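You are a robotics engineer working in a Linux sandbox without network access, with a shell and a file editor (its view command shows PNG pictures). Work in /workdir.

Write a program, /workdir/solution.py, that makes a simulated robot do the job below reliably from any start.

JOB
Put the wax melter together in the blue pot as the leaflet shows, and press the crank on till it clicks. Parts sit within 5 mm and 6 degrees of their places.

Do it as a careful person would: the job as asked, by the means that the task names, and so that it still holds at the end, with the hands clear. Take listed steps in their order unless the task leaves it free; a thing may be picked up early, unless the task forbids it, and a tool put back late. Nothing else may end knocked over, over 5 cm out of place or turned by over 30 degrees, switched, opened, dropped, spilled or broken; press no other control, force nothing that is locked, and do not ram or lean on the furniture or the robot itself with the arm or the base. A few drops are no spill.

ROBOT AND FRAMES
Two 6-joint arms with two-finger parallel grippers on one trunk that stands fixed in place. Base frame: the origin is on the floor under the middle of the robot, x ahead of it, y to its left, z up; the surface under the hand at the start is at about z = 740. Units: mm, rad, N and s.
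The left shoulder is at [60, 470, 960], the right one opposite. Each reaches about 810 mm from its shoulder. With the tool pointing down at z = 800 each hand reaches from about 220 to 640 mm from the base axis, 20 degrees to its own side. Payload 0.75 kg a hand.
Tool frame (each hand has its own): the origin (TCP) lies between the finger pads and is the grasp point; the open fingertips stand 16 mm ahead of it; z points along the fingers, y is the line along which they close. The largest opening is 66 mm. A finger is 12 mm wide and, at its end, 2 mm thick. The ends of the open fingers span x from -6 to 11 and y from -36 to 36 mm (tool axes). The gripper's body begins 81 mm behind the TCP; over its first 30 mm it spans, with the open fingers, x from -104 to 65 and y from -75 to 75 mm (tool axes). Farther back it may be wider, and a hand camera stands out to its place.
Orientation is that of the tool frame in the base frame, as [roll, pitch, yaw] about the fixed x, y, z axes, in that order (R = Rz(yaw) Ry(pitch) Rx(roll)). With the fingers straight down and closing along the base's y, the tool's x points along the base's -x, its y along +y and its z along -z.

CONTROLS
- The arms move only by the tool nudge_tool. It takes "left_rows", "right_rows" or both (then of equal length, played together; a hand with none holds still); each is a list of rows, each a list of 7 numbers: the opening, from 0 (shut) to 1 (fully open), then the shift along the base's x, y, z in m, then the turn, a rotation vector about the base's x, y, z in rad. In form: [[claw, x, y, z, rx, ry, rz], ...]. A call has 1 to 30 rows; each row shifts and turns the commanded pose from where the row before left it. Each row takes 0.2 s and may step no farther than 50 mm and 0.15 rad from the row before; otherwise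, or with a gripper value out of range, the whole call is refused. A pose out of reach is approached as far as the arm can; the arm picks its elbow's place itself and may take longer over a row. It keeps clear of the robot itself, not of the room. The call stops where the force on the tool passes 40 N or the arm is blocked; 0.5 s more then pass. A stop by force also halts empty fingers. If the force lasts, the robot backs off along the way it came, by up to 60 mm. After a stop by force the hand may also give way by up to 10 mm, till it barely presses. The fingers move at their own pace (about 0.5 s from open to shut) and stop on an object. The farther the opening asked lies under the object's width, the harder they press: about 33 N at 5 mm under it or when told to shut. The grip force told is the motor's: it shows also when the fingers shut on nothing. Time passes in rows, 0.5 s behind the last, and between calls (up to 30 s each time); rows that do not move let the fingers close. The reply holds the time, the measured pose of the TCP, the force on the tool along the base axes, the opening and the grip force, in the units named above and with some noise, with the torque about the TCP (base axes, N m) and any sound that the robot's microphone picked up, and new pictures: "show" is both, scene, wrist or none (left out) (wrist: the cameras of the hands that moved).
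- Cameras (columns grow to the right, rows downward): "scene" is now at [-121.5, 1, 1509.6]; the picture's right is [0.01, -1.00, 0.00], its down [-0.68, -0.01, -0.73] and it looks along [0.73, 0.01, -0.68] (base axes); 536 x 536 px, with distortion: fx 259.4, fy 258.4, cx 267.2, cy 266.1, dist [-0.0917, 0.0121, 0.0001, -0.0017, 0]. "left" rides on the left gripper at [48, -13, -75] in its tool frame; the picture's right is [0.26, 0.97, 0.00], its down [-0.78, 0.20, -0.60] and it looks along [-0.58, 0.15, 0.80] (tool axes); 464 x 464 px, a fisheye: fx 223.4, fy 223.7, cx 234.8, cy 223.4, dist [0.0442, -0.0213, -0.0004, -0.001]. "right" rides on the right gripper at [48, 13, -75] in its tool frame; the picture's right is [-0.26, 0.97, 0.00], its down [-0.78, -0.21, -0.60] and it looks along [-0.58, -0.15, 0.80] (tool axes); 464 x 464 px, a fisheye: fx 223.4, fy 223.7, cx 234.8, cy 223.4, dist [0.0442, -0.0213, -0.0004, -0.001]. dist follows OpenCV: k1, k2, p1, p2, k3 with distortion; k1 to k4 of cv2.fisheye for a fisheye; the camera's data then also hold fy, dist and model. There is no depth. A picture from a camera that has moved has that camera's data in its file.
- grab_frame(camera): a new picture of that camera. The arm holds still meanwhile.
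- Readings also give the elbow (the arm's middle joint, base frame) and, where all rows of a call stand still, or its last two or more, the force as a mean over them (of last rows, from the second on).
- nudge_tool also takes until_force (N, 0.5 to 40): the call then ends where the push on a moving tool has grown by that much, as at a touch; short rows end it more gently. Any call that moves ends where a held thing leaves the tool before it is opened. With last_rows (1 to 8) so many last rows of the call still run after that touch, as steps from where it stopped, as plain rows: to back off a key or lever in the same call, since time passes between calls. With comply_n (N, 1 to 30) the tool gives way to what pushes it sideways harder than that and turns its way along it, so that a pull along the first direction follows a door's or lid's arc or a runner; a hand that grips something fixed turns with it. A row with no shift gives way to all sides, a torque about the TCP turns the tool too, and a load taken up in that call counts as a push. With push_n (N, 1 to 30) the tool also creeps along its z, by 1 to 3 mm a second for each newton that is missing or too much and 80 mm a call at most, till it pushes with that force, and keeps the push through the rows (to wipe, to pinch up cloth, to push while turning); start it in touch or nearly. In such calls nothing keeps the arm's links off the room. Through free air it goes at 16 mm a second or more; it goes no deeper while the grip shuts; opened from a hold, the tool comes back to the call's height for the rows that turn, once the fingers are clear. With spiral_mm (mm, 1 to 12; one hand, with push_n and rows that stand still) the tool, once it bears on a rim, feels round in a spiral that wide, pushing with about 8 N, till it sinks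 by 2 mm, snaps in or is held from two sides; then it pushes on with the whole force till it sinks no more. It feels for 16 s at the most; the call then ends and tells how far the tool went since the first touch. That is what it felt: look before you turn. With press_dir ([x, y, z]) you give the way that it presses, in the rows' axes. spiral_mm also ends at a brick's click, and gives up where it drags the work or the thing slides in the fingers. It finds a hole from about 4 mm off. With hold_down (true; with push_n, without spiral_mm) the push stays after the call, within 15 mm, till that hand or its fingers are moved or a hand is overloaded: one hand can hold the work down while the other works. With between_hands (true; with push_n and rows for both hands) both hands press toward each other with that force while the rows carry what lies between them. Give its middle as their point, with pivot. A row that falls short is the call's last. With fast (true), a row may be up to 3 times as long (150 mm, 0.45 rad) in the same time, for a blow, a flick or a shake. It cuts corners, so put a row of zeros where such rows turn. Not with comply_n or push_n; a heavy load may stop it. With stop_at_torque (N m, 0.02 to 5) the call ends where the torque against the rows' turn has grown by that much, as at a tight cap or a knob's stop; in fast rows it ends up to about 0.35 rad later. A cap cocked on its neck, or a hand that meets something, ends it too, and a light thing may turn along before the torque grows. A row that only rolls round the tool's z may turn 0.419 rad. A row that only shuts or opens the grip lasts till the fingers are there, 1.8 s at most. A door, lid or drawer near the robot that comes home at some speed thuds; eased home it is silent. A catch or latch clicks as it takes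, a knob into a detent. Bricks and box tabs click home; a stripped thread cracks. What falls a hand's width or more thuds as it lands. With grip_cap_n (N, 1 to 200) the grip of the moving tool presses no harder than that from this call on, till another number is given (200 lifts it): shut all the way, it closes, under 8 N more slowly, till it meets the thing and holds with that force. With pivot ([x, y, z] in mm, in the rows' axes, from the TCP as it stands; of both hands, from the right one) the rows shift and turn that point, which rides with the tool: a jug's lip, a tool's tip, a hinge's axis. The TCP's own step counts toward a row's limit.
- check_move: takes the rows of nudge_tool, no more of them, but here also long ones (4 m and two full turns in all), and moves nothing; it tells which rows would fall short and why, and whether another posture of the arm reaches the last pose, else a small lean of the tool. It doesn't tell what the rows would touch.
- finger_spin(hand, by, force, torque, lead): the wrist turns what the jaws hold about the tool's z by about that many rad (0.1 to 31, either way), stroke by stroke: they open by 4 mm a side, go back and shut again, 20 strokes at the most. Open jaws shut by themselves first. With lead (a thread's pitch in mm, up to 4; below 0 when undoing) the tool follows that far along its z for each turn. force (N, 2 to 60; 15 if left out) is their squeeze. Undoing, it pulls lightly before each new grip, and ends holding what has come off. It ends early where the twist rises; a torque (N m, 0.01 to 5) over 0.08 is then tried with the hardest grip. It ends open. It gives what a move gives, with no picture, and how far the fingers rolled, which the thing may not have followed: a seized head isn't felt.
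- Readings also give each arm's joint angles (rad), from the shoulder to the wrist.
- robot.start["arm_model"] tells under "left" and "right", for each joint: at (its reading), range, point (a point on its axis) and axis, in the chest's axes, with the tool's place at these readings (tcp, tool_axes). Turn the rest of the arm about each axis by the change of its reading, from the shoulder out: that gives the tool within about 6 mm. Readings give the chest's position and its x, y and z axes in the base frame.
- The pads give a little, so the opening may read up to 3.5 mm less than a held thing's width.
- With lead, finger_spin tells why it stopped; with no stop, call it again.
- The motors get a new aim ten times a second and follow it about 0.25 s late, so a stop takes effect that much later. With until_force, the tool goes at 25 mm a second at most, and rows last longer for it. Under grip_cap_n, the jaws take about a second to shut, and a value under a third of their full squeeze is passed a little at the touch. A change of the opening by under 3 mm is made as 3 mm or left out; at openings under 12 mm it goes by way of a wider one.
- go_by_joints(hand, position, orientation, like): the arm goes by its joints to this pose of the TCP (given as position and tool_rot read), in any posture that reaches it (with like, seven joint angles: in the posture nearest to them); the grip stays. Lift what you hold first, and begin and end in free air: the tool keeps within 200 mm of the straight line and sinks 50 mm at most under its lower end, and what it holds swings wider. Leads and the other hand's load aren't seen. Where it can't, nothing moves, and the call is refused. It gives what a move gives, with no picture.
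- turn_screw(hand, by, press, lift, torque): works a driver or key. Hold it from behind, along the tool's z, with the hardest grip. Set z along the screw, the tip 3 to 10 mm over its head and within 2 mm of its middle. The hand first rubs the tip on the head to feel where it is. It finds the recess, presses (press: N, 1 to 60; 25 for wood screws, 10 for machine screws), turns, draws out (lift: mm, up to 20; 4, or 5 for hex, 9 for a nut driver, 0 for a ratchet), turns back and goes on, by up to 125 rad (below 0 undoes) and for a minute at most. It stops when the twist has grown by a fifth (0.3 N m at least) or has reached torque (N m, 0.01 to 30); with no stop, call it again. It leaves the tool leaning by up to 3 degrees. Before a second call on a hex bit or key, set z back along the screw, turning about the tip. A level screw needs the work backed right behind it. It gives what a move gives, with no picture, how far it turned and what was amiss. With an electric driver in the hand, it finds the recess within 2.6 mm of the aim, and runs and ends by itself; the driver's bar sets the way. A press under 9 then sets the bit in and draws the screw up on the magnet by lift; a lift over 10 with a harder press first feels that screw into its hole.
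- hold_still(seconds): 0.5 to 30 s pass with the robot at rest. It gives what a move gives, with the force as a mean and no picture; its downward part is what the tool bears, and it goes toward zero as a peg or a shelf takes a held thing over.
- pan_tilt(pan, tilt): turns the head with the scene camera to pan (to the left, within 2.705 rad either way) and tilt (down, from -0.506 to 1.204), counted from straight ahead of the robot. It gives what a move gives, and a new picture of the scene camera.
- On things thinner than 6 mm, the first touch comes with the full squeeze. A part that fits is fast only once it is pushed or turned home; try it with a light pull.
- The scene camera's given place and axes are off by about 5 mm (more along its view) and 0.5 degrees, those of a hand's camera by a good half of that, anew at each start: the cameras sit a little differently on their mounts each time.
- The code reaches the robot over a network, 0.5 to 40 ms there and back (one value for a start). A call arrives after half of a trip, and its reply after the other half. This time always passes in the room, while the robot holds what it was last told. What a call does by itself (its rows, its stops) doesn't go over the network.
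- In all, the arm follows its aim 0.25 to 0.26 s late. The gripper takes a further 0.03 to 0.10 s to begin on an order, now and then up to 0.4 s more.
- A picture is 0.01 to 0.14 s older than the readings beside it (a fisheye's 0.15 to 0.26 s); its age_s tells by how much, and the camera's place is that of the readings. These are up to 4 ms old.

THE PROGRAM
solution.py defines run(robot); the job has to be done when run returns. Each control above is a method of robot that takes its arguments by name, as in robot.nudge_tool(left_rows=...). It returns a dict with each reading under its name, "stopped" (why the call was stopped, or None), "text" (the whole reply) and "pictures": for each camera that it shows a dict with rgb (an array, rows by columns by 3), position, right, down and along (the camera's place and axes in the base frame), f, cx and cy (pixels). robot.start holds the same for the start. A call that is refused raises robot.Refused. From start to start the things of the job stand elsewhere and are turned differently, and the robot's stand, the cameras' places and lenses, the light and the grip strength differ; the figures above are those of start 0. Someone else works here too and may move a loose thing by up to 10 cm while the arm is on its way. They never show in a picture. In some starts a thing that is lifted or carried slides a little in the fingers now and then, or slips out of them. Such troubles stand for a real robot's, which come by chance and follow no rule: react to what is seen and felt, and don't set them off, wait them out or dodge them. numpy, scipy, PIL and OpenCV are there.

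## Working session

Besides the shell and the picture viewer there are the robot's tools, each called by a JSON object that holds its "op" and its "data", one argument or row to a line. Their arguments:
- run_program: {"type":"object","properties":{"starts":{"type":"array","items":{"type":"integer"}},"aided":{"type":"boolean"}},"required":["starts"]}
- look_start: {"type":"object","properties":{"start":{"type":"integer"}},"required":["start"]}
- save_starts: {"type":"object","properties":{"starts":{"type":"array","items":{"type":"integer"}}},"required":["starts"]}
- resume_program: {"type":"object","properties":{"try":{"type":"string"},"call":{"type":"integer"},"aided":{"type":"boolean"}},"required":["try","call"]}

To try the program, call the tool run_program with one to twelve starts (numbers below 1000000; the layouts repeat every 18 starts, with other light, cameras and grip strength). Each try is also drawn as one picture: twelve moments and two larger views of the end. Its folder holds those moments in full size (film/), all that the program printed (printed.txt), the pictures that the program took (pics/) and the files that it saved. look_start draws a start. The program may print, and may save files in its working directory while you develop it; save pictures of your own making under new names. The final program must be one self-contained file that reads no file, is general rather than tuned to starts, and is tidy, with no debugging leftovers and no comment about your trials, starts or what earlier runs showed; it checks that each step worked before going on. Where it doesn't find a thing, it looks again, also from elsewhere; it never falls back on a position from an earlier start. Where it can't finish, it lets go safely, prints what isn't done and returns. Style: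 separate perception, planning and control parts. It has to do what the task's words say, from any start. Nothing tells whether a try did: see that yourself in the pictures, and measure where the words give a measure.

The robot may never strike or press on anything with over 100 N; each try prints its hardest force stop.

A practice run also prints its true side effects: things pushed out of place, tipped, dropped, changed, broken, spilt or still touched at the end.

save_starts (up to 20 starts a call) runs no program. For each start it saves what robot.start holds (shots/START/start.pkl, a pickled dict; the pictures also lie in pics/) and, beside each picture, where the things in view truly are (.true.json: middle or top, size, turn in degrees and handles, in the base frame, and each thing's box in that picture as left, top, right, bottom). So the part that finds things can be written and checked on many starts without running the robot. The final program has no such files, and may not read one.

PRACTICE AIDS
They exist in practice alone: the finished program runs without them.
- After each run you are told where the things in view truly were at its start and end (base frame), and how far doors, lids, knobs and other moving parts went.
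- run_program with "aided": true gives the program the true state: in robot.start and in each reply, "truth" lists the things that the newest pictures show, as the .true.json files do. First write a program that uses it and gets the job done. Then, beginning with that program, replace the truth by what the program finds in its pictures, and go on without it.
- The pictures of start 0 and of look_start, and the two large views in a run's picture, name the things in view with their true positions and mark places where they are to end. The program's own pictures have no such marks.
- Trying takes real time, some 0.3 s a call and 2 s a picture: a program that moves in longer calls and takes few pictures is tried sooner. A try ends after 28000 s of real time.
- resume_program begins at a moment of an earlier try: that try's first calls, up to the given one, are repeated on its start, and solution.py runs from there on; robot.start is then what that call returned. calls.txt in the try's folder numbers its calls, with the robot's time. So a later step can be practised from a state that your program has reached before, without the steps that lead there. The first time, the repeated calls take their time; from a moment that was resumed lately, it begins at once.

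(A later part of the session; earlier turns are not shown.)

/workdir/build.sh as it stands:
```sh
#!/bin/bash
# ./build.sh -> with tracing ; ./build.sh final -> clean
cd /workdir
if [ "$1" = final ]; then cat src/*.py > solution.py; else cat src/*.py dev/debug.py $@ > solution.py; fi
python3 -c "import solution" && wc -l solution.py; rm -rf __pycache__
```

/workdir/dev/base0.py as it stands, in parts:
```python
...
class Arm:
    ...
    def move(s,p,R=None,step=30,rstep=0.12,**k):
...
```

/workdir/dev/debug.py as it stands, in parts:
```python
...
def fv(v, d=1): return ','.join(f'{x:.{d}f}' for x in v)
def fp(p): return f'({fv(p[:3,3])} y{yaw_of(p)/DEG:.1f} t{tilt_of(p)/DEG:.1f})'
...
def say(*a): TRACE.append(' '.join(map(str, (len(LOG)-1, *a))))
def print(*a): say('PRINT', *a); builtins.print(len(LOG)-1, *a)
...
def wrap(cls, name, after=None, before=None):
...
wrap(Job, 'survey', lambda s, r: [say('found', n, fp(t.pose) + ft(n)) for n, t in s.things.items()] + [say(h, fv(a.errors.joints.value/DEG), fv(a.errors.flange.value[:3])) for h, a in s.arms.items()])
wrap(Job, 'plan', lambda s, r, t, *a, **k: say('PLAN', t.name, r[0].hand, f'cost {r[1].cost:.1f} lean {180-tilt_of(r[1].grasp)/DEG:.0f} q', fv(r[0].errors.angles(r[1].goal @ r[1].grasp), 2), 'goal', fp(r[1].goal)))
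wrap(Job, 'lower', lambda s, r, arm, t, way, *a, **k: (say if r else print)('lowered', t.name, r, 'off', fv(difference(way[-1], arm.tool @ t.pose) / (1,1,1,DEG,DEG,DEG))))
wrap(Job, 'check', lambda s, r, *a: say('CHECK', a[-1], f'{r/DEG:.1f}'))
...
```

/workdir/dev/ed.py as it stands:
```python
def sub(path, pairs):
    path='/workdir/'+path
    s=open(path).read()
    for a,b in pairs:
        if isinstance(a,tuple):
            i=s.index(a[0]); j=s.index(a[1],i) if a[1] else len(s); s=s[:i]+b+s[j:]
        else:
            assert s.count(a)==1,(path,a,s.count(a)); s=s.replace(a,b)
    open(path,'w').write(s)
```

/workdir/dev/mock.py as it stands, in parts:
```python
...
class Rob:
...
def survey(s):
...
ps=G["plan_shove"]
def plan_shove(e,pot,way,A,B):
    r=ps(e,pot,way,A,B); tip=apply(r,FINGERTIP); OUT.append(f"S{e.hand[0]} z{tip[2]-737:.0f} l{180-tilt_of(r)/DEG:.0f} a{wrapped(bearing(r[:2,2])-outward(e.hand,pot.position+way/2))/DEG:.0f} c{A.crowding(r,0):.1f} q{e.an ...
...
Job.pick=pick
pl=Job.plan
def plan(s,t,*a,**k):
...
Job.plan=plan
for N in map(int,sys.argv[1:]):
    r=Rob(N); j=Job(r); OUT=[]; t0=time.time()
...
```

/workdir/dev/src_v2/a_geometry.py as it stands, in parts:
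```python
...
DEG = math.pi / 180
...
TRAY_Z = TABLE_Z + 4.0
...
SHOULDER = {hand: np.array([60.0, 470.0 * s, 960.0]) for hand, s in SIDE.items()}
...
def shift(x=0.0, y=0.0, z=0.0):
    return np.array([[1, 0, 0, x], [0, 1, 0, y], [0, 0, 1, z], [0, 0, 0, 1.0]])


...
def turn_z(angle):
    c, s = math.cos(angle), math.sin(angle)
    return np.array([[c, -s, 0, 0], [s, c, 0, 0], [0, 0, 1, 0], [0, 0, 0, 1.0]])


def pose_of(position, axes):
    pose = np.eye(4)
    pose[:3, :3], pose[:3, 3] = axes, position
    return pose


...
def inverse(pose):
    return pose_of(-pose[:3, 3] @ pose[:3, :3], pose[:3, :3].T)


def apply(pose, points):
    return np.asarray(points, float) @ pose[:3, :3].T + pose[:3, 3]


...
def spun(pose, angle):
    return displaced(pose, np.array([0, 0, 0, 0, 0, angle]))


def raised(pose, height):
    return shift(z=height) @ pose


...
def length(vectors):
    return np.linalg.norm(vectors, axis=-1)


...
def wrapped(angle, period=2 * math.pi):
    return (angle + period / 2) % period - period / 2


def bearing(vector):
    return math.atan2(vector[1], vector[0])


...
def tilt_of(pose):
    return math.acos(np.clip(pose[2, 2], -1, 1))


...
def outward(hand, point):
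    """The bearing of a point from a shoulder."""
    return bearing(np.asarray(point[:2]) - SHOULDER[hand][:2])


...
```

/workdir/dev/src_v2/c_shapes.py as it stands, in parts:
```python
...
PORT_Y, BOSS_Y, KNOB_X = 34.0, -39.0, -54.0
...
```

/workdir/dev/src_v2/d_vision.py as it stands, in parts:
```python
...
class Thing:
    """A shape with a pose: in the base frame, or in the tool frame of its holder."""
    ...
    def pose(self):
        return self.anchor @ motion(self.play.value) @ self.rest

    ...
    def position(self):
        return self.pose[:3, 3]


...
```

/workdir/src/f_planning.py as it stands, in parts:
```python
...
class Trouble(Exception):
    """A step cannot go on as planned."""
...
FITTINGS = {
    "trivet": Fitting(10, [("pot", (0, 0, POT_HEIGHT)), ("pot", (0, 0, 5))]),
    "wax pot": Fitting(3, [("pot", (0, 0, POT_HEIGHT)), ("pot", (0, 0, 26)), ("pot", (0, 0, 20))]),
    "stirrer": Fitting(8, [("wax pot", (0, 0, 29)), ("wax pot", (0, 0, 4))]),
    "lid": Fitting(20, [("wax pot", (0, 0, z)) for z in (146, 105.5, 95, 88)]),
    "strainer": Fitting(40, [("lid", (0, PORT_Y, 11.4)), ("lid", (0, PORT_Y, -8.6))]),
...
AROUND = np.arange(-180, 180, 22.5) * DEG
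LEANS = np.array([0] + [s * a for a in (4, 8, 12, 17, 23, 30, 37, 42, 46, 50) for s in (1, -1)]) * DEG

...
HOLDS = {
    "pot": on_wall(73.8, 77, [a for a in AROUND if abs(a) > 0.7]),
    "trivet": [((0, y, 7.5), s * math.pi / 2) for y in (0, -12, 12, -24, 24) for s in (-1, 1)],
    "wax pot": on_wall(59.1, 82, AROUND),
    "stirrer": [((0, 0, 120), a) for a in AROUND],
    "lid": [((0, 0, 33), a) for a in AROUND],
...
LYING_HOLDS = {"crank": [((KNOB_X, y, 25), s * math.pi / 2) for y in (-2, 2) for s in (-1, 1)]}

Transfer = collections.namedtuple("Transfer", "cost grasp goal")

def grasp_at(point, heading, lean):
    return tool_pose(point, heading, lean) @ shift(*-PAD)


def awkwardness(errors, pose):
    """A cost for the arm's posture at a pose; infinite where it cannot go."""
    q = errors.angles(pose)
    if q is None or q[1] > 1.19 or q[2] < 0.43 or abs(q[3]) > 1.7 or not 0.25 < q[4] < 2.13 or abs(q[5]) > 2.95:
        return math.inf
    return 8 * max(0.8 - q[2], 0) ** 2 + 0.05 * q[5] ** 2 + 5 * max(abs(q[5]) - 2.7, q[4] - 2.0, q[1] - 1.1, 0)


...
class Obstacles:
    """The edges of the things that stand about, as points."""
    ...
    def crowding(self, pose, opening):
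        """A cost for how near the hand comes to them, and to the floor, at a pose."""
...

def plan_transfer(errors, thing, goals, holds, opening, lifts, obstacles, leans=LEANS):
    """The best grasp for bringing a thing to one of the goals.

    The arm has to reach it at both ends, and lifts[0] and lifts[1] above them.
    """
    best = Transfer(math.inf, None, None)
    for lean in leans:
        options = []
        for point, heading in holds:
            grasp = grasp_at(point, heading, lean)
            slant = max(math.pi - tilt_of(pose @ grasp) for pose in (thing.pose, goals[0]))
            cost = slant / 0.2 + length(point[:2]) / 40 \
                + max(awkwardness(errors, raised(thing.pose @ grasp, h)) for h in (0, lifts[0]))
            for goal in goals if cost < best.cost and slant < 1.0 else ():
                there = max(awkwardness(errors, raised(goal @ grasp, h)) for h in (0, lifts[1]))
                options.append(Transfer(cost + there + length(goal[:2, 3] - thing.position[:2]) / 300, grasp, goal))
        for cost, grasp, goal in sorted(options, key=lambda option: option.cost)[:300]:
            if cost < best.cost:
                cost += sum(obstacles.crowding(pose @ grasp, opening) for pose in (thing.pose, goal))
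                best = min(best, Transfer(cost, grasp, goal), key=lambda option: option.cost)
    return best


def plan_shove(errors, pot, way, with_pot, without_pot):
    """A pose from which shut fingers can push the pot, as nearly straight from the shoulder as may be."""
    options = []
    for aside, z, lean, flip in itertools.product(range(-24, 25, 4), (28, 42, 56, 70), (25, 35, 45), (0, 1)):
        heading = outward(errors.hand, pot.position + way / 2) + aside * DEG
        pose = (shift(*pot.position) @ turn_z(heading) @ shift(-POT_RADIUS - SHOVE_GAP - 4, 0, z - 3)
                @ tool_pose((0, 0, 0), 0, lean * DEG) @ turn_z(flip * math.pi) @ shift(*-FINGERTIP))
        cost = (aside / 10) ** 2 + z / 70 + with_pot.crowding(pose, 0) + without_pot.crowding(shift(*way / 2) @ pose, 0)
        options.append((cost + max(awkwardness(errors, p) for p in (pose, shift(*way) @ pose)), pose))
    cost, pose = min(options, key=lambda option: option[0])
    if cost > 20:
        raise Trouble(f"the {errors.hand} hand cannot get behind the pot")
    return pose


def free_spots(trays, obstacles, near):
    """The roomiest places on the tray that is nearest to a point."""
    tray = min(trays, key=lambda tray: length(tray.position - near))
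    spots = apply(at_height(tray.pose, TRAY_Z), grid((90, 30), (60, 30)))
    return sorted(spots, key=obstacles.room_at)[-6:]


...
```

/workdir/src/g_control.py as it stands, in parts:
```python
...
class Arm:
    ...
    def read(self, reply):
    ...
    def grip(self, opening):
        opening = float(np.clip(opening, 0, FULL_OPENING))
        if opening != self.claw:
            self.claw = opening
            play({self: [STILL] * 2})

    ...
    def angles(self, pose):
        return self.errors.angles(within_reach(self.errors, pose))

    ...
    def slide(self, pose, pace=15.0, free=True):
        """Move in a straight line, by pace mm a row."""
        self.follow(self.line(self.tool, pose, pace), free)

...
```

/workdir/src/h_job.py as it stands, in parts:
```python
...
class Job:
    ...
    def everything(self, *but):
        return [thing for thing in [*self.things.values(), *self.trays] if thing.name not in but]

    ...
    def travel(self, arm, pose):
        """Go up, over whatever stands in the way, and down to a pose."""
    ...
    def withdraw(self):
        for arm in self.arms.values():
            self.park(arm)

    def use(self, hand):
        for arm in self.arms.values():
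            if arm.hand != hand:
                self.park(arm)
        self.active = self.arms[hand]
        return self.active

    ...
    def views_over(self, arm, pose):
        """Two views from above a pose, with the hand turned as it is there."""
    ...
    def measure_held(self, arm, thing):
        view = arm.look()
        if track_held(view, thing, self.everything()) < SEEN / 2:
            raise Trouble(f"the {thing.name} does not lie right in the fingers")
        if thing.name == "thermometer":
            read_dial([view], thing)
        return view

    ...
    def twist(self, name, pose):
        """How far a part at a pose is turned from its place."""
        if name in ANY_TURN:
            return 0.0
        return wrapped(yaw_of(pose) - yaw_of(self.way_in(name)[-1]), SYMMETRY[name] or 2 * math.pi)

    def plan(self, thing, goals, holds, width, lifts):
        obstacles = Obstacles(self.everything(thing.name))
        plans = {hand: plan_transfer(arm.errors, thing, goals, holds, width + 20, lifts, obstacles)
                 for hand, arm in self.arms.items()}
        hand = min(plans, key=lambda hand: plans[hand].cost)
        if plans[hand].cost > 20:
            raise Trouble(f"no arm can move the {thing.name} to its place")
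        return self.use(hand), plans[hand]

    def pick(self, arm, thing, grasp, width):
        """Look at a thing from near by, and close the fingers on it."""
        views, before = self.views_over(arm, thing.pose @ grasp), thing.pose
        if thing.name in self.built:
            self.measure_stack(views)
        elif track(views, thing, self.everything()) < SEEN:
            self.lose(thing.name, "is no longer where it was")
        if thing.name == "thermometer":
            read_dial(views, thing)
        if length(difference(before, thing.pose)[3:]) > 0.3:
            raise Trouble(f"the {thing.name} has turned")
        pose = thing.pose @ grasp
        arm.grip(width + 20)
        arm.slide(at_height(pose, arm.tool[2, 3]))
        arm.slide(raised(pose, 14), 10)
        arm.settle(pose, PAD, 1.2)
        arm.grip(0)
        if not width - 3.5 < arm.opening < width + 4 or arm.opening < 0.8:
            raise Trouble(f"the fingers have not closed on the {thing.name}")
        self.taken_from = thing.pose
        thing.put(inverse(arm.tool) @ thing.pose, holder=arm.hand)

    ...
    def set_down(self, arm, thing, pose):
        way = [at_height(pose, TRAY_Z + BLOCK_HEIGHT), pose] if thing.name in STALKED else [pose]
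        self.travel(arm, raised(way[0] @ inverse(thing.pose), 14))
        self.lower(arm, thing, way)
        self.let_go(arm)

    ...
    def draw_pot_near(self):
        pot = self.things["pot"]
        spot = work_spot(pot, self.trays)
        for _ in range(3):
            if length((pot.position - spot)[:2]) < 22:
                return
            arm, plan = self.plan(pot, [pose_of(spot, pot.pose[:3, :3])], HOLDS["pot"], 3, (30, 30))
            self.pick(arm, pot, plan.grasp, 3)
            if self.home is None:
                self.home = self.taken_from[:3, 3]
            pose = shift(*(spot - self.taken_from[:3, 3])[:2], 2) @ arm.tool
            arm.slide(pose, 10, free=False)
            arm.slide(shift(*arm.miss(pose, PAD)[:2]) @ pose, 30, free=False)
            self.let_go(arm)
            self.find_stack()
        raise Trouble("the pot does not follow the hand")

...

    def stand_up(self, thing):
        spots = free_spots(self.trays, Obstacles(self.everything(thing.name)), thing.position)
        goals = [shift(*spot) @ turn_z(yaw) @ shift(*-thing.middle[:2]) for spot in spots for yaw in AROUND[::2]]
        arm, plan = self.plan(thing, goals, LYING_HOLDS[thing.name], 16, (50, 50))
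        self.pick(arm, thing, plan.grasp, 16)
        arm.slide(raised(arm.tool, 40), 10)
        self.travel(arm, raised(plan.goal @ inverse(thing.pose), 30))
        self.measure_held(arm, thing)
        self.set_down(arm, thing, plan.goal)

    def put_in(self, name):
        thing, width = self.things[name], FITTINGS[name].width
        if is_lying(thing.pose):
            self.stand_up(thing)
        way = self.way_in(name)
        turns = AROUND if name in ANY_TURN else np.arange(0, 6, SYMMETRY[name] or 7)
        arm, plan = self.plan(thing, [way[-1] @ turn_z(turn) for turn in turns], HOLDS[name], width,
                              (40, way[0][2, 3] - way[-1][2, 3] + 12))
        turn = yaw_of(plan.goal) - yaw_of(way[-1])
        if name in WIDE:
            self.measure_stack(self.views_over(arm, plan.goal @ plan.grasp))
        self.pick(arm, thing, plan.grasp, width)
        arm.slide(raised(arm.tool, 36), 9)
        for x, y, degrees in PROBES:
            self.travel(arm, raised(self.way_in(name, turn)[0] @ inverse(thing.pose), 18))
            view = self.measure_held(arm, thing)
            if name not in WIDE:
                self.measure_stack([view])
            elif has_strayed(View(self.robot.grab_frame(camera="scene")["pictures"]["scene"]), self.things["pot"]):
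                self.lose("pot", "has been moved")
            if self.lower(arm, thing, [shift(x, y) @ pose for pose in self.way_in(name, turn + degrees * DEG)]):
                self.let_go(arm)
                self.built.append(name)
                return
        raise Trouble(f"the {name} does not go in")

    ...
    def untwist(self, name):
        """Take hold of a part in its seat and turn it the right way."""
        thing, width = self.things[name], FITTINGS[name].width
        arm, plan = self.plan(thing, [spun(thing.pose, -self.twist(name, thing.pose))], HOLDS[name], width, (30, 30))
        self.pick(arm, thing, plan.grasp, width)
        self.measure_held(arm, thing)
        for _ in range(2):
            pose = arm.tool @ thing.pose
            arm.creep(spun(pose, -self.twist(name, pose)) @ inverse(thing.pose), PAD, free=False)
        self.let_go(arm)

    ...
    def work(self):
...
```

```bash
cd /workdir/dev && sed -i "/s.home=s.things/d" mock.py; (python3 mock.py 0 1 2 3 4 5 6 7 8 > /tmp/a.txt 2>&1 &  python3 mock.py 9 10 11 12 13 14 15 16 17 > /tmp/b.txt 2>&1; wait); cat /tmp/a.txt /tmp/b.txt | cut -c1-330
```

```text
   LIMIT 320 [ 0.92  0.52  1.83 -0.05  0.34 -3.06]
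   LIMIT 320 [ 0.91  0.52  1.82 -0.04  0.34 -3.08]
   LIMIT 320 [ 0.91  0.52  1.82 -0.04  0.34 -3.08]
   LIMIT 321 [ 0.89  0.53  1.81 -0.02  0.35 -3.1 ]
   LIMIT 321 [ 0.88  0.53  1.8  -0.01  0.35 -3.12]
   LIMIT 321 [ 0.87  0.54  1.79  0.    0.36 -3.14]
   LIMIT 321 [0.86 0.54 1.78 0.01 0.36 3.12]
   LIMIT 321 [0.86 0.54 1.78 0.01 0.36 3.12]
   LIMIT 322 [0.85 0.55 1.77 0.03 0.37 3.1 ]
   LIMIT 322 [0.84 0.56 1.75 0.04 0.37 3.08]
   LIMIT 322 [0.83 0.56 1.74 0.05 0.38 3.06]
0 339 1833 58 11s pot l 2.7/0 | triv l 1.8/0 | wax  l 2.7/0 | stir r 0.9/0 | lid r 1.1/0 | stra l 2.1/0 | stop l 3.2/0 | ther r 1.2/0 | cran r 7.3/46 | cran r 1.7/0 | Sl z44 l25 a0 c0.0 q-2.6 | Sr z44 l25 a0 c0.5 q0.4
1 307 1502 55 11s pot r 2.4/0 | triv l 1.8/0 | wax  l 2.7/0 | stir r 0.9/0 | lid r 1.0/0 | stra l 1.8/0 | stop l 2.7/0 | ther r 1.1/0 | cran r 1.8/0 | Sl z44 l25 a-16 c0.0 q2.5 | Sr z72 l25 a-4 c2.2 q0.6
2 338 1818 58 11s pot r 2.4/0 | triv l 1.7/0 | wax  l 2.7/0 | stir r 0.9/0 | lid r 1.1/0 | stra l 2.2/0 | stop l 3.2/0 | ther r 1.3/0 | cran r 7.1/46 | cran r 1.8/0 | Sl z30 l35 a12 c0.1 q-1.2 | Sr z44 l25 a0 c0.5 q0.5
3 337 1760 58 10s pot r 2.4/0 | triv l 1.8/0 | wax  l 2.8/0 | stir r 0.9/0 | lid r 1.1/0 | stra l 2.2/0 | stop l 3.4/0 | ther r 2.2/8 | cran r 5.8/42 | cran r 1.8/0 | Sl z44 l25 a-4 c0.9 q0.1 | Sr z72 l35 a-16 c0.2 q-1.5
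   LIMIT 313 [ 0.95  0.53  1.8  -0.06  0.35 -3.05]
   LIMIT 313 [ 0.95  0.53  1.8  -0.06  0.35 -3.05]
   LIMIT 314 [ 0.94  0.54  1.78 -0.04  0.36 -3.07]
   LIMIT 314 [ 0.93  0.55  1.77 -0.03  0.37 -3.09]
   LIMIT 314 [ 0.92  0.55  1.76 -0.02  0.37 -3.11]
   LIMIT 314 [ 0.92  0.56  1.74 -0.01  0.38 -3.13]
   LIMIT 314 [ 0.92  0.56  1.74 -0.01  0.38 -3.13]
   LIMIT 315 [ 0.91  0.57  1.73  0.    0.39 -3.14]
   LIMIT 315 [0.9  0.58 1.71 0.01 0.39 3.12]
   LIMIT 315 [0.89 0.58 1.7  0.02 0.4  3.1 ]
   LIMIT 315 [0.88 0.59 1.68 0.03 0.41 3.09]
   LIMIT 315 [0.88 0.59 1.68 0.03 0.41 3.09]
   LIMIT 316 [0.87 0.6  1.67 0.04 0.42 3.07]
   LIMIT 316 [0.86 0.61 1.65 0.05 0.43 3.06]
4 333 1673 58 10s pot r 2.6/0 | triv l 1.7/0 | wax  l 2.7/0 | stir r 0.9/0 | lid r 1.0/0 | stra l 1.6/0 | stop l 2.7/0 | ther r 1.1/0 | cran r 6.0/42 | cran r 1.7/0 | Sl z44 l25 a0 c0.0 q-2.7 | Sr z58 l35 a-12 c0.5 q1.6
Trouble: no arm can move the crank to its place
Trouble: no arm can move the crank to its place
Trouble: no arm can move the crank to its place
Trouble: no arm can move the crank to its place
Trouble: no arm can move the crank to its place
TROUBLE no arm can move the crank to its place
5 257 1170 48 14s pot r 2.6/0 | triv l 1.7/0 | wax  l 2.7/0 | stir r 0.8/0 | lid r 1.2/0 | stra l 2.5/4 | stop l 3.7/4 | ther r 2.1/4
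   LIMIT 295 [ 0.91  0.47  1.92 -0.05  0.29 -3.07]
   LIMIT 295 [ 0.9   0.48  1.91 -0.03  0.3  -3.1 ]
   LIMIT 295 [ 0.89  0.48  1.9  -0.01  0.3  -3.12]
   LIMIT 295 [ 0.89  0.48  1.9  -0.01  0.3  -3.12]
   LIMIT 296 [ 0.88  0.49  1.89  0.    0.31 -3.14]
   LIMIT 296 [0.87 0.49 1.88 0.02 0.31 3.11]
   LIMIT 296 [0.86 0.5  1.87 0.03 0.32 3.09]
   LIMIT 296 [0.85 0.5  1.86 0.04 0.32 3.07]
   LIMIT 296 [0.85 0.5  1.86 0.04 0.32 3.07]
6 313 1559 55 8s pot r 2.4/0 | triv l 1.6/0 | wax  l 2.7/0 | stir r 0.9/0 | lid r 1.0/0 | stra l 3.0/12 | stop l 2.7/0 | ther r 1.9/4 | cran r 1.8/0 | Sl z44 l25 a4 c0.6 q0.5 | Sr z44 l25 a0 c0.0 q-2.6
   LIMIT 313 [ 1.03  0.41  1.97 -0.06  0.31 -3.05]
   LIMIT 313 [ 1.01  0.41  1.96 -0.04  0.31 -3.08]
   LIMIT 313 [ 1.01  0.41  1.96 -0.04  0.31 -3.08]
   LIMIT 314 [ 1.    0.42  1.95 -0.03  0.31 -3.1 ]
   LIMIT 314 [ 0.99  0.42  1.95 -0.01  0.32 -3.12]
   LIMIT 314 [ 0.98  0.43  1.94  0.    0.32 -3.14]
   LIMIT 314 [0.97 0.43 1.93 0.02 0.32 3.11]
   LIMIT 314 [0.97 0.43 1.93 0.02 0.32 3.11]
   LIMIT 315 [0.96 0.44 1.92 0.03 0.33 3.09]
   LIMIT 315 [0.95 0.44 1.91 0.04 0.33 3.07]
7 331 1607 58 12s pot l 2.3/0 | triv l 1.7/0 | wax  l 2.7/0 | stir r 0.9/0 | lid r 1.0/0 | stra l 1.6/0 | stop l 2.6/0 | ther r 1.1/0 | cran r 7.6/42 | cran r 1.6/0 | Sl z58 l25 a0 c0.1 q-2.7 | Sr z58 l25 a0 c1.4 q0.3
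   LIMIT 297 [ 0.83  0.49  1.88 -0.04  0.31 -3.07]
   LIMIT 297 [ 0.81  0.49  1.87 -0.03  0.31 -3.1 ]
   LIMIT 297 [ 0.8   0.5   1.86 -0.01  0.32 -3.12]
   LIMIT 297 [ 0.8   0.5   1.86 -0.01  0.32 -3.12]
   LIMIT 298 [ 0.79  0.5   1.85  0.    0.32 -3.14]
   LIMIT 298 [0.78 0.51 1.84 0.02 0.33 3.11]
   LIMIT 298 [0.77 0.52 1.83 0.03 0.33 3.09]
   LIMIT 298 [0.76 0.52 1.82 0.04 0.34 3.07]
   LIMIT 298 [0.76 0.52 1.82 0.04 0.34 3.07]
8 316 1581 55 8s pot r 2.5/0 | triv l 2.0/0 | wax  l 2.7/0 | stir r 1.0/0 | lid r 1.3/0 | stra l 3.0/17 | stop l 2.7/0 | ther r 1.3/0 | cran r 1.9/0 | Sl z58 l25 a0 c1.2 q0.2 | Sr z44 l25 a0 c0.0 q-2.7
9 329 1711 58 7s pot r 3.4/0 | triv l 2.1/0 | wax  l 2.7/0 | stir r 1.4/4 | lid r 1.9/8 | stra l 3.4/23 | stop l 5.3/17 | ther r 1.3/0 | cran r 5.7/42 | cran r 2.3/4 | Sl z72 l35 a8 c0.5 q1.1 | Sr z44 l25 a0 c0.5 q0.3
10 314 1653 55 8s pot l 2.7/0 | triv l 1.7/0 | wax  l 2.8/0 | stir r 0.9/0 | lid r 1.2/0 | stra l 2.4/8 | stop l 3.7/4 | ther r 1.6/0 | cran r 2.0/0 | Sl z72 l25 a0 c2.1 q0.4 | Sr z72 l25 a16 c1.6 q-0.5
Trouble: no arm can move the crank to its place
Trouble: no arm can move the crank to its place
Trouble: no arm can move the crank to its place
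Trouble: no arm can move the crank to its place
Trouble: no arm can move the crank to its place
TROUBLE no arm can move the crank to its place
11 256 1216 48 5s pot l 4.7/23 | triv l 2.4/4 | wax  l 2.8/0 | stir r 1.3/0 | lid r 1.8/4 | stra l 3.0/17 | stop l 4.9/12 | ther r 2.9/12
12 338 1633 58 10s pot r 3.9/12 | triv l 2.8/4 | wax  l 2.8/0 | stir r 1.2/4 | lid r 1.6/4 | stra l 1.7/0 | stop l 2.7/0 | ther r 1.3/0 | cran r 9.8/46 | cran r 2.0/4 | Sl z72 l25 a-8 c2.2 q-0.1 | Sr z44 l35 a-12 c0.0 q-1.4
   LIMIT 292 [ 0.97  0.52  1.82 -0.05  0.34 -3.06]
   LIMIT 292 [ 0.97  0.53  1.81 -0.04  0.35 -3.08]
   LIMIT 292 [ 0.96  0.54  1.79 -0.03  0.35 -3.1 ]
   LIMIT 292 [ 0.96  0.54  1.79 -0.03  0.35 -3.1 ]
   LIMIT 293 [ 0.95  0.54  1.78 -0.02  0.36 -3.11]
   LIMIT 293 [ 0.94  0.55  1.77 -0.01  0.37 -3.13]
   LIMIT 293 [ 0.93  0.56  1.75  0.    0.37 -3.14]
   LIMIT 293 [0.93 0.56 1.74 0.01 0.38 3.12]
   LIMIT 293 [0.93 0.56 1.74 0.01 0.38 3.12]
   LIMIT 294 [0.92 0.57 1.72 0.02 0.39 3.11]
   LIMIT 294 [0.91 0.58 1.71 0.03 0.4  3.09]
   LIMIT 294 [0.9  0.59 1.69 0.04 0.4  3.08]
   LIMIT 294 [0.89 0.59 1.68 0.04 0.41 3.06]
   LIMIT 294 [0.89 0.59 1.68 0.04 0.41 3.06]
   LIMIT 295 [0.89 0.6  1.66 0.05 0.42 3.05]
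13 312 1539 55 10s pot r 2.5/0 | triv l 1.7/0 | wax  l 2.8/0 | stir r 0.9/0 | lid r 1.0/0 | stra l 1.6/0 | stop l 2.6/0 | ther r 1.1/0 | cran r 1.8/0 | Sl z44 l25 a0 c0.0 q-2.7 | Sr z58 l25 a0 c1.2 q0.4
14 312 1581 55 10s pot r 2.3/0 | triv l 1.7/0 | wax  l 2.7/0 | stir r 0.8/0 | lid r 1.1/0 | stra l 2.1/0 | stop l 3.2/0 | ther r 1.6/0 | cran r 1.9/0 | Sl z44 l25 a4 c0.6 q0.6 | Sr z44 l25 a-4 c0.5 q0.7
15 310 1441 55 10s pot r 2.3/0 | triv l 1.7/0 | wax  l 2.7/0 | stir r 0.9/0 | lid r 1.0/0 | stra l 1.6/0 | stop l 2.6/0 | ther r 1.1/0 | cran r 1.8/0 | Sl z58 l25 a0 c1.2 q0.3 | Sr z58 l25 a0 c1.2 q0.4
   LIMIT 291 [ 0.93  0.25  2.18 -0.05  0.25 -3.07]
   LIMIT 291 [ 0.92  0.26  2.18 -0.02  0.25 -3.11]
   LIMIT 291 [ 0.92  0.26  2.18 -0.02  0.25 -3.11]
   LIMIT 292 [ 0.9   0.26  2.17  0.    0.26 -3.14]
   LIMIT 292 [0.89 0.26 2.16 0.02 0.26 3.1 ]
   LIMIT 292 [0.87 0.27 2.15 0.05 0.26 3.07]
16 309 1509 55 10s pot r 2.4/0 | triv l 1.8/0 | wax  l 2.6/0 | stir r 1.1/0 | lid r 1.2/0 | stra l 1.4/0 | stop l 2.4/0 | ther r 1.3/0 | cran r 2.0/0 | Sl z72 l35 a8 c0.5 q1.2 | Sr z72 l25 a0 c0.9 q-2.5
   LIMIT 294 [ 0.97  0.35  2.08 -0.04  0.25 -3.08]
   LIMIT 294 [ 0.96  0.35  2.07 -0.02  0.26 -3.11]
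   LIMIT 294 [ 0.95  0.36  2.07  0.    0.26 -3.14]
   LIMIT 294 [0.93 0.36 2.06 0.02 0.26 3.1 ]
   LIMIT 294 [0.93 0.36 2.06 0.02 0.26 3.1 ]
   LIMIT 295 [0.92 0.36 2.06 0.04 0.27 3.07]
17 311 1491 55 10s pot r 2.3/0 | triv l 1.5/0 | wax  l 2.6/0 | stir r 1.0/0 | lid r 1.1/0 | stra l 1.8/0 | stop l 2.5/0 | ther r 1.3/0 | cran r 1.9/0 | Sl z58 l35 a12 c0.3 q1.7 | Sr z58 l25 a0 c0.1 q-2.6
```

```bash
cd /workdir/dev && python3 - <<'E'
from ed import sub
sub('src/f_planning.py',[
('for aside, z, lean, flip in itertools.product(range(-24, 25, 4), (28, 42, 56, 70), (25, 35, 45), (0, 1)):','for aside, z, lean in itertools.product(range(-28, 29, 4), (28, 42, 56, 70), (25, 32, 40)):'),
(' @ turn_z(flip * math.pi) @ shift(*-FINGERTIP))',' @ shift(*-FINGERTIP))'),
])
sub('src/h_job.py',[
(('    def plan(','    def pick('),'''    def plan(self, thing, goals, holds, width, lifts=(50, 50)):
        """The better of the two arms' ways to bring a thing to one of the goals, or None."""
        obstacles = Obstacles(self.everything(thing.name))
        best = min((plan_transfer(arm.errors, thing, goals, holds, width + 20, lifts, obstacles)
                    for arm in self.arms.values()), key=lambda plan: plan.cost)
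        return best if best.cost < 20 else None

    def arm_for(self, plan, thing):
        if not plan:
            raise Trouble(f"no arm can move the {thing.name} to its place")
        return self.use(plan.hand)

'''),
('''            arm, plan = self.plan(pot, [pose_of(spot, pot.pose[:3, :3])], HOLDS["pot"], 3, (30, 30))
''','''            plan = self.plan(pot, [pose_of(spot, pot.pose[:3, :3])], HOLDS["pot"], 3)
            arm = self.arm_for(plan, pot)
'''),
(('    def stand_up(','    def put_in('),'''    def move(self, thing, plan, width):
        """Put a loose part down in another place or posture."""
        arm = self.arm_for(plan, thing)
        self.pick(arm, thing, plan.grasp, width)
        arm.slide(raised(arm.tool, 40), 10)
        self.travel(arm, raised(plan.goal @ inverse(thing.pose), 30))
        self.measure_held(arm, thing)
        self.set_down(arm, thing, plan.goal)

    def stand_up(self, thing):
        """Stand a lying part on a tray; if no arm can do that as it lies, first lay it another way."""
        holds, width = LYING_HOLDS[thing.name], 16
        spots = free_spots(self.trays, Obstacles(self.everything(thing.name)), thing.position)
        goals = placings(thing, shift(z=TRAY_Z), spots)
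        plan = self.plan(thing, goals, holds, width)
        if not plan:
            handy = (pose for pose in placings(thing, thing.pose, spots)
                     if self.plan(Thing(thing.name, pose), goals, holds, width))
            self.move(thing, self.plan(thing, list(itertools.islice(handy, 4)), holds, width), width)
            plan = self.plan(thing, goals, holds, width)
        self.move(thing, plan, width)

'''),
('''        arm, plan = self.plan(thing, [way[-1] @ turn_z(turn) for turn in turns], HOLDS[name], width,
                              (40, way[0][2, 3] - way[-1][2, 3] + 12))
''','''        plan = self.plan(thing, [way[-1] @ turn_z(turn) for turn in turns], HOLDS[name], width,
                         (40, way[0][2, 3] - way[-1][2, 3] + 12))
        arm = self.arm_for(plan, thing)
'''),
('''        arm, plan = self.plan(thing, [spun(thing.pose, -self.twist(name, thing.pose))], HOLDS[name], width, (30, 30))
''','''        plan = self.plan(thing, [spun(thing.pose, -self.twist(name, thing.pose))], HOLDS[name], width)
        arm = self.arm_for(plan, thing)
'''),
])
sub('src/f_planning.py',[
('"cost grasp goal"','"cost hand grasp goal"'),
(('def plan_transfer(','def plan_shove('),'''def plan_transfer(errors, thing, goals, holds, opening, lifts, obstacles):
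    """The best grasp for bringing a thing to one of the goals.

    The arm has to reach it at both ends, and lifts[0] and lifts[1] above them.
    """
    best = Transfer(math.inf, None, None, None)
    for lean in LEANS:
        options = []
        for point, heading in holds:
            grasp = grasp_at(point, heading, lean)
            slant = max(math.pi - tilt_of(pose @ grasp) for pose in (thing.pose, *goals[:1]))
            cost = slant / 0.2 + length(point[:2]) / 40 \\
                + max(awkwardness(errors, raised(thing.pose @ grasp, h)) for h in (0, lifts[0]))
            for goal in goals if cost < best.cost and slant < 1.0 else ():
                there = max(awkwardness(errors, raised(goal @ grasp, h)) for h in (0, lifts[1]))
                options.append((cost + there + length(goal[:2, 3] - thing.position[:2]) / 300, grasp, goal))
        for cost, grasp, goal in sorted(options, key=lambda option: option[0])[:300]:
            if cost < best.cost:
                cost += sum(obstacles.crowding(pose @ grasp, opening) for pose in (thing.pose, goal))
                best = min(best, Transfer(cost, errors.hand, grasp, goal), key=lambda plan: plan.cost)
    return best


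'''),
('''    return sorted(spots, key=obstacles.room_at)[-6:]
''','''    return sorted(spots, key=obstacles.room_at, reverse=True)[:6]


def placings(thing, pose, spots):
    """Poses like this one, turned all ways, with the thing's middle over each of the spots."""
    centred = shift(*-apply(pose, thing.middle)[:2]) @ pose
    return [shift(*spot[:2]) @ turn_z(yaw) @ centred for spot in spots for yaw in AROUND[::2]]
'''),
])
sub('dev/debug.py',[(("wrap(Job, 'plan',","wrap(Job, 'lower'"),'''wrap(Job, 'arm_for', lambda s, r, p, t: say('PLAN', t.name, r.hand, f'cost {p.cost:.1f} lean {180-tilt_of(p.grasp)/DEG:.0f} q', fv(r.errors.angles(t.pose @ p.grasp), 2), '>', fv(r.errors.angles(p.goal @ p.grasp), 2), 'goal', fp(p.goal)))
''')])
sub('dev/mock.py',[(("pl=Job.plan","for N in"),'''pl=Job.arm_for
def arm_for(s,p,t):
    r=pl(s,p,t); OUT.append(f'{t.name[:4]} {r.hand[0]} {p.cost:.1f}/{180-tilt_of(p.grasp)/DEG:.0f}'); return r
Job.arm_for=arm_for
''')])
E
(python3 mock.py 0 1 2 3 4 5 6 7 8 > /tmp/a.txt 2>&1 &  python3 mock.py 9 10 11 12 13 14 15 16 17 > /tmp/b.txt 2>&1; wait); cat /tmp/a.txt /tmp/b.txt | sed 's/pot .*| ther/ther/' | awk '!/LIMIT/ || c++<6'
```

```text
0 338 1795 58 11s ther r 1.2/0 | cran r 7.3/46 | cran r 1.7/0 | Sl z72 l32 a4 c1.3 q1.0 | Sr z44 l25 a0 c0.5 q0.4
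1 307 1492 55 10s ther r 1.1/0 | cran r 1.8/0 | Sl z72 l32 a8 c2.2 q1.1 | Sr z72 l25 a-4 c2.2 q0.6
2 336 1756 58 10s ther r 1.3/0 | cran r 7.1/46 | cran r 1.8/0 | Sl z72 l32 a8 c0.8 q1.0 | Sr z44 l25 a0 c0.5 q0.5
3 334 1730 58 10s ther r 2.2/8 | cran r 5.8/42 | cran r 1.8/0 | Sl z44 l25 a-4 c0.9 q0.1 | Sr z72 l32 a-12 c1.1 q1.3
4 332 1629 58 10s ther r 1.1/0 | cran r 6.0/42 | cran r 1.7/0 | Sl z72 l32 a4 c1.6 q0.9 | Sr z58 l32 a-12 c0.7 q1.4
Trouble: no arm can move the crank to its place
Trouble: no arm can move the crank to its place
Trouble: no arm can move the crank to its place
Trouble: no arm can move the crank to its place
Trouble: no arm can move the crank to its place
TROUBLE no arm can move the crank to its place
5 257 1170 48 29s ther r 2.1/4
6 311 1519 55 8s ther r 1.9/4 | cran r 1.8/0 | Sl z44 l25 a4 c0.6 q0.5 | Sr z72 l32 a-8 c0.7 q1.2
7 330 1573 58 11s ther r 1.1/0 | cran r 7.6/42 | cran r 1.6/0 | Sl z58 l25 a-4 c1.2 q0.1 | Sr z58 l25 a0 c1.4 q0.3
8 313 1536 55 7s ther r 1.3/0 | cran r 1.9/0 | Sl z72 l32 a0 c0.7 q0.3 | Sr z72 l32 a-4 c1.0 q1.0
9 331 1694 58 7s ther r 1.3/0 | cran r 5.7/42 | cran r 2.3/4 | Sl z72 l32 a0 c0.9 q0.4 | Sr z44 l25 a0 c0.5 q0.3
10 314 1653 55 8s ther r 1.6/0 | cran r 2.0/0 | Sl z72 l25 a0 c2.1 q0.4 | Sr z72 l25 a16 c1.6 q-0.5
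Trouble: no arm can move the crank to its place
Trouble: no arm can move the crank to its place
Trouble: no arm can move the crank to its place
Trouble: no arm can move the crank to its place
Trouble: no arm can move the crank to its place
TROUBLE no arm can move the crank to its place
11 256 1216 48 21s ther r 2.9/12
12 336 1587 58 10s ther r 1.3/0 | cran r 9.8/46 | cran r 2.0/4 | Sl z72 l25 a-8 c2.3 q-0.1 | Sr z72 l32 a-4 c2.1 q0.8
13 311 1497 55 9s ther r 1.1/0 | cran r 1.8/0 | Sl z72 l32 a8 c1.0 q1.1 | Sr z58 l25 a0 c1.2 q0.4
14 312 1581 55 9s ther r 1.6/0 | cran r 1.9/0 | Sl z44 l25 a4 c0.6 q0.6 | Sr z44 l25 a-4 c0.5 q0.7
15 310 1448 55 9s ther r 1.1/0 | cran r 1.8/0 | Sl z58 l25 a0 c1.2 q0.3 | Sr z58 l25 a0 c1.2 q0.4
16 308 1476 55 10s ther r 1.3/0 | cran r 2.0/0 | Sl z58 l32 a8 c0.4 q1.1 | Sr z72 l25 a4 c2.6 q0.4
17 310 1453 55 9s ther r 1.3/0 | cran r 1.9/0 | Sl z58 l32 a12 c0.5 q1.3 | Sr z58 l25 a8 c2.3 q-0.0
```

```bash
cd /workdir/dev && cat > t7.py <<'E'
import sys; A=sys.argv[1:]; sys.argv=sys.argv[:1]
import mock
from mock import *
for N in map(int,A):
    mock.N=N; j=Job(Rob(N)); j.survey(); c=j.things['crank']
    for n in ('lid','stirrer','thermometer'): j.things.pop(n)
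    print(N,'knob in tray',apply(inverse(j.trays[1].pose)@c.pose,(KNOB_X,0,25)),'hub',apply(inverse(j.trays[1].pose)@c.pose,(0,0,10)),'dist',length((apply(c.pose,(KNOB_X,0,25))-SHOULDER['right'])[:2]),'zdir',wrapped(bearing(c.pose[:2,2])-outward('right',c.position))/DEG)
    O=Obstacles(j.everything('crank')); e=j.arms['right'].errors
    for lean in (-46,46,-60,60,-75,75,-90,90):
        print(lean,[f'{180-tilt_of(p)/DEG:.0f}:{awkwardness(e,p):.1f}/{O.crowding(p,36):.1f}' for pt,h in LYING_HOLDS['crank'] for p in [c.pose@grasp_at(pt,h,lean*DEG)]])
E
python3 t7.py 5 11
```

```text
5 knob in tray [  35.51 -105.08   13.24] hub [ 27.33 -49.64  12.72] dist 410.30040818044205 zdir -25.77010151185111
-46 ['134:inf/712.7', '42:1.7/24.4', '134:inf/686.6', '42:1.6/23.5']
46 ['42:0.0/26.4', '134:inf/665.6', '42:0.0/24.2', '134:inf/640.3']
-60 ['148:inf/906.4', '28:1.6/24.3', '148:inf/876.7', '28:1.6/23.5']
60 ['28:0.0/24.3', '148:inf/866.1', '28:0.0/23.5', '148:inf/837.0']
-75 ['163:inf/1021.3', '13:1.5/24.1', '163:inf/989.5', '13:1.5/23.6']
75 ['13:0.0/24.1', '163:inf/996.1', '13:0.0/23.6', '163:inf/964.7']
-90 ['178:inf/1011.2', '2:1.0/23.8', '178:inf/979.6', '2:1.0/23.7']
90 ['2:0.0/23.8', '178:inf/1008.1', '2:0.0/23.7', '178:inf/976.5']
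11 knob in tray [ 82.21 -89.    13.24] hub [ 98.24 -35.3   12.72] dist 520.8147075110182 zdir -37.02095058979936
-46 ['134:inf/690.4', '42:inf/2.1', '134:inf/664.6', '42:inf/1.0']
46 ['42:inf/4.6', '134:inf/643.7', '42:inf/1.7', '134:inf/619.3']
-60 ['148:inf/883.5', '28:inf/1.6', '148:inf/854.4', '28:inf/0.5']
60 ['28:inf/1.4', '148:inf/843.1', '28:inf/0.5', '148:inf/814.7']
-75 ['163:inf/997.9', '13:0.4/0.9', '163:inf/966.6', '13:0.4/0.2']
75 ['13:0.0/0.9', '163:inf/972.7', '13:0.0/0.3', '163:inf/941.7']
-90 ['178:inf/987.7', '2:0.3/0.4', '178:inf/956.4', '2:0.3/0.2']
90 ['2:0.0/0.4', '178:inf/984.6', '2:0.0/0.1', '178:inf/953.3']
```

```bash
cd /workdir/dev && python3 - <<'E'
from ed import sub
sub('src/f_planning.py',[
('"cost hand grasp goal"','"cost hand grasp opening goal"'),
('(4, 8, 12, 17, 23, 30, 37, 42, 46, 50)','(4, 8, 12, 17, 23, 30, 37, 42, 46, 50, 60, 75, 90)'),
(('def plan_transfer(','def plan_shove('),'''def plan_transfer(errors, thing, goals, holds, width, lifts, obstacles):
    """The best grasp for bringing a thing to one of the goals.

    The arm has to reach it at both ends, and lifts[0] and lifts[1] above them.
    """
    best = Transfer(math.inf, None, None, None, None)
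    for lean in LEANS:
        options = []
        for point, heading in holds:
            grasp = grasp_at(point, heading, lean)
            slant = max(math.pi - tilt_of(pose @ grasp) for pose in (thing.pose, *goals[:1]))
            if slant > 1.0:
                continue
            cost = slant / 0.2 + length(point[:2]) / 40 \\
                + max(awkwardness(errors, raised(thing.pose @ grasp, h)) for h in (0, lifts[0]))
            for goal in goals if cost < best.cost else ():
                there = max(awkwardness(errors, raised(goal @ grasp, h)) for h in (0, lifts[1]))
                options.append((cost + there + length(goal[:2, 3] - thing.position[:2]) / 300, grasp, goal))
        for cost, grasp, goal in sorted(options, key=lambda option: option[0])[:300]:
            for opening, more in ((width + 20, 0), (width + 10, 3)):
                if cost + more < best.cost:
                    more += sum(obstacles.crowding(pose @ grasp, opening) for pose in (thing.pose, goal))
                    best = min(best, Transfer(cost + more, errors.hand, grasp, opening, goal), key=lambda plan: plan.cost)
    return best


'''),
])
sub('src/h_job.py',[
('holds, width + 20, lifts','holds, width, lifts'),
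('def pick(self, arm, thing, grasp, width):','def pick(self, arm, thing, plan, width):'),
('self.views_over(arm, thing.pose @ grasp)','self.views_over(arm, thing.pose @ plan.grasp)'),
('''        pose = thing.pose @ grasp
        arm.grip(width + 20)''','''        pose = thing.pose @ plan.grasp
        arm.grip(plan.opening)'''),
])
s=open('/workdir/src/h_job.py').read().replace('plan.grasp, width)','plan, width)').replace('plan.grasp, 3)','plan, 3)'); open('/workdir/src/h_job.py','w').write(s)
E
python3 mock.py 5 11 | sed 's/pot .*| ther/ther/'; cd ..; cat > src/z_run.py <<'E'
def run(robot):
    job = Job(robot)
    try:
        job.work()
    except (Trouble, robot.Refused) as trouble:
        missing = [name for name in FITTINGS if name not in job.built]
        print(f"Stopped, as {trouble}.",
              "Not put in: " + ", ".join(missing) if missing else "All parts are in, but the pot is not back in its place.")
    with contextlib.suppress(Trouble):
        job.withdraw()
E
./build.sh
```

```text
5 337 1685 58 11s ther r 2.1/4 | cran r 11.6/50 | cran r 1.6/0 | Sl z44 l25 a0 c0.5 q0.4 | Sr z44 l25 a0 c0.5 q0.5
11 358 1829 61 11s ther r 2.9/12 | cran r 2.0/90 | cran r 6.6/46 | cran r 1.9/4 | Sl z58 l32 a8 c0.6 q1.0 | Sr z44 l25 a8 c0.8 q-0.1
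1846 solution.py
```

```bash
cd /workdir && ls && ./build.sh && wc -l solution.py && ls runs 2>/dev/null | tail
```

```text
build.sh
dev
m0.png
m1.png
m10.png
m2.png
m3.png
pics
runs
shots
solution.py
src
start0
1846 solution.py
1846 solution.py
006_start16
006_start2
006_start3
006_start5
006_start8
006_start9
007_start1
008_start1
008_start10
008_start3
```

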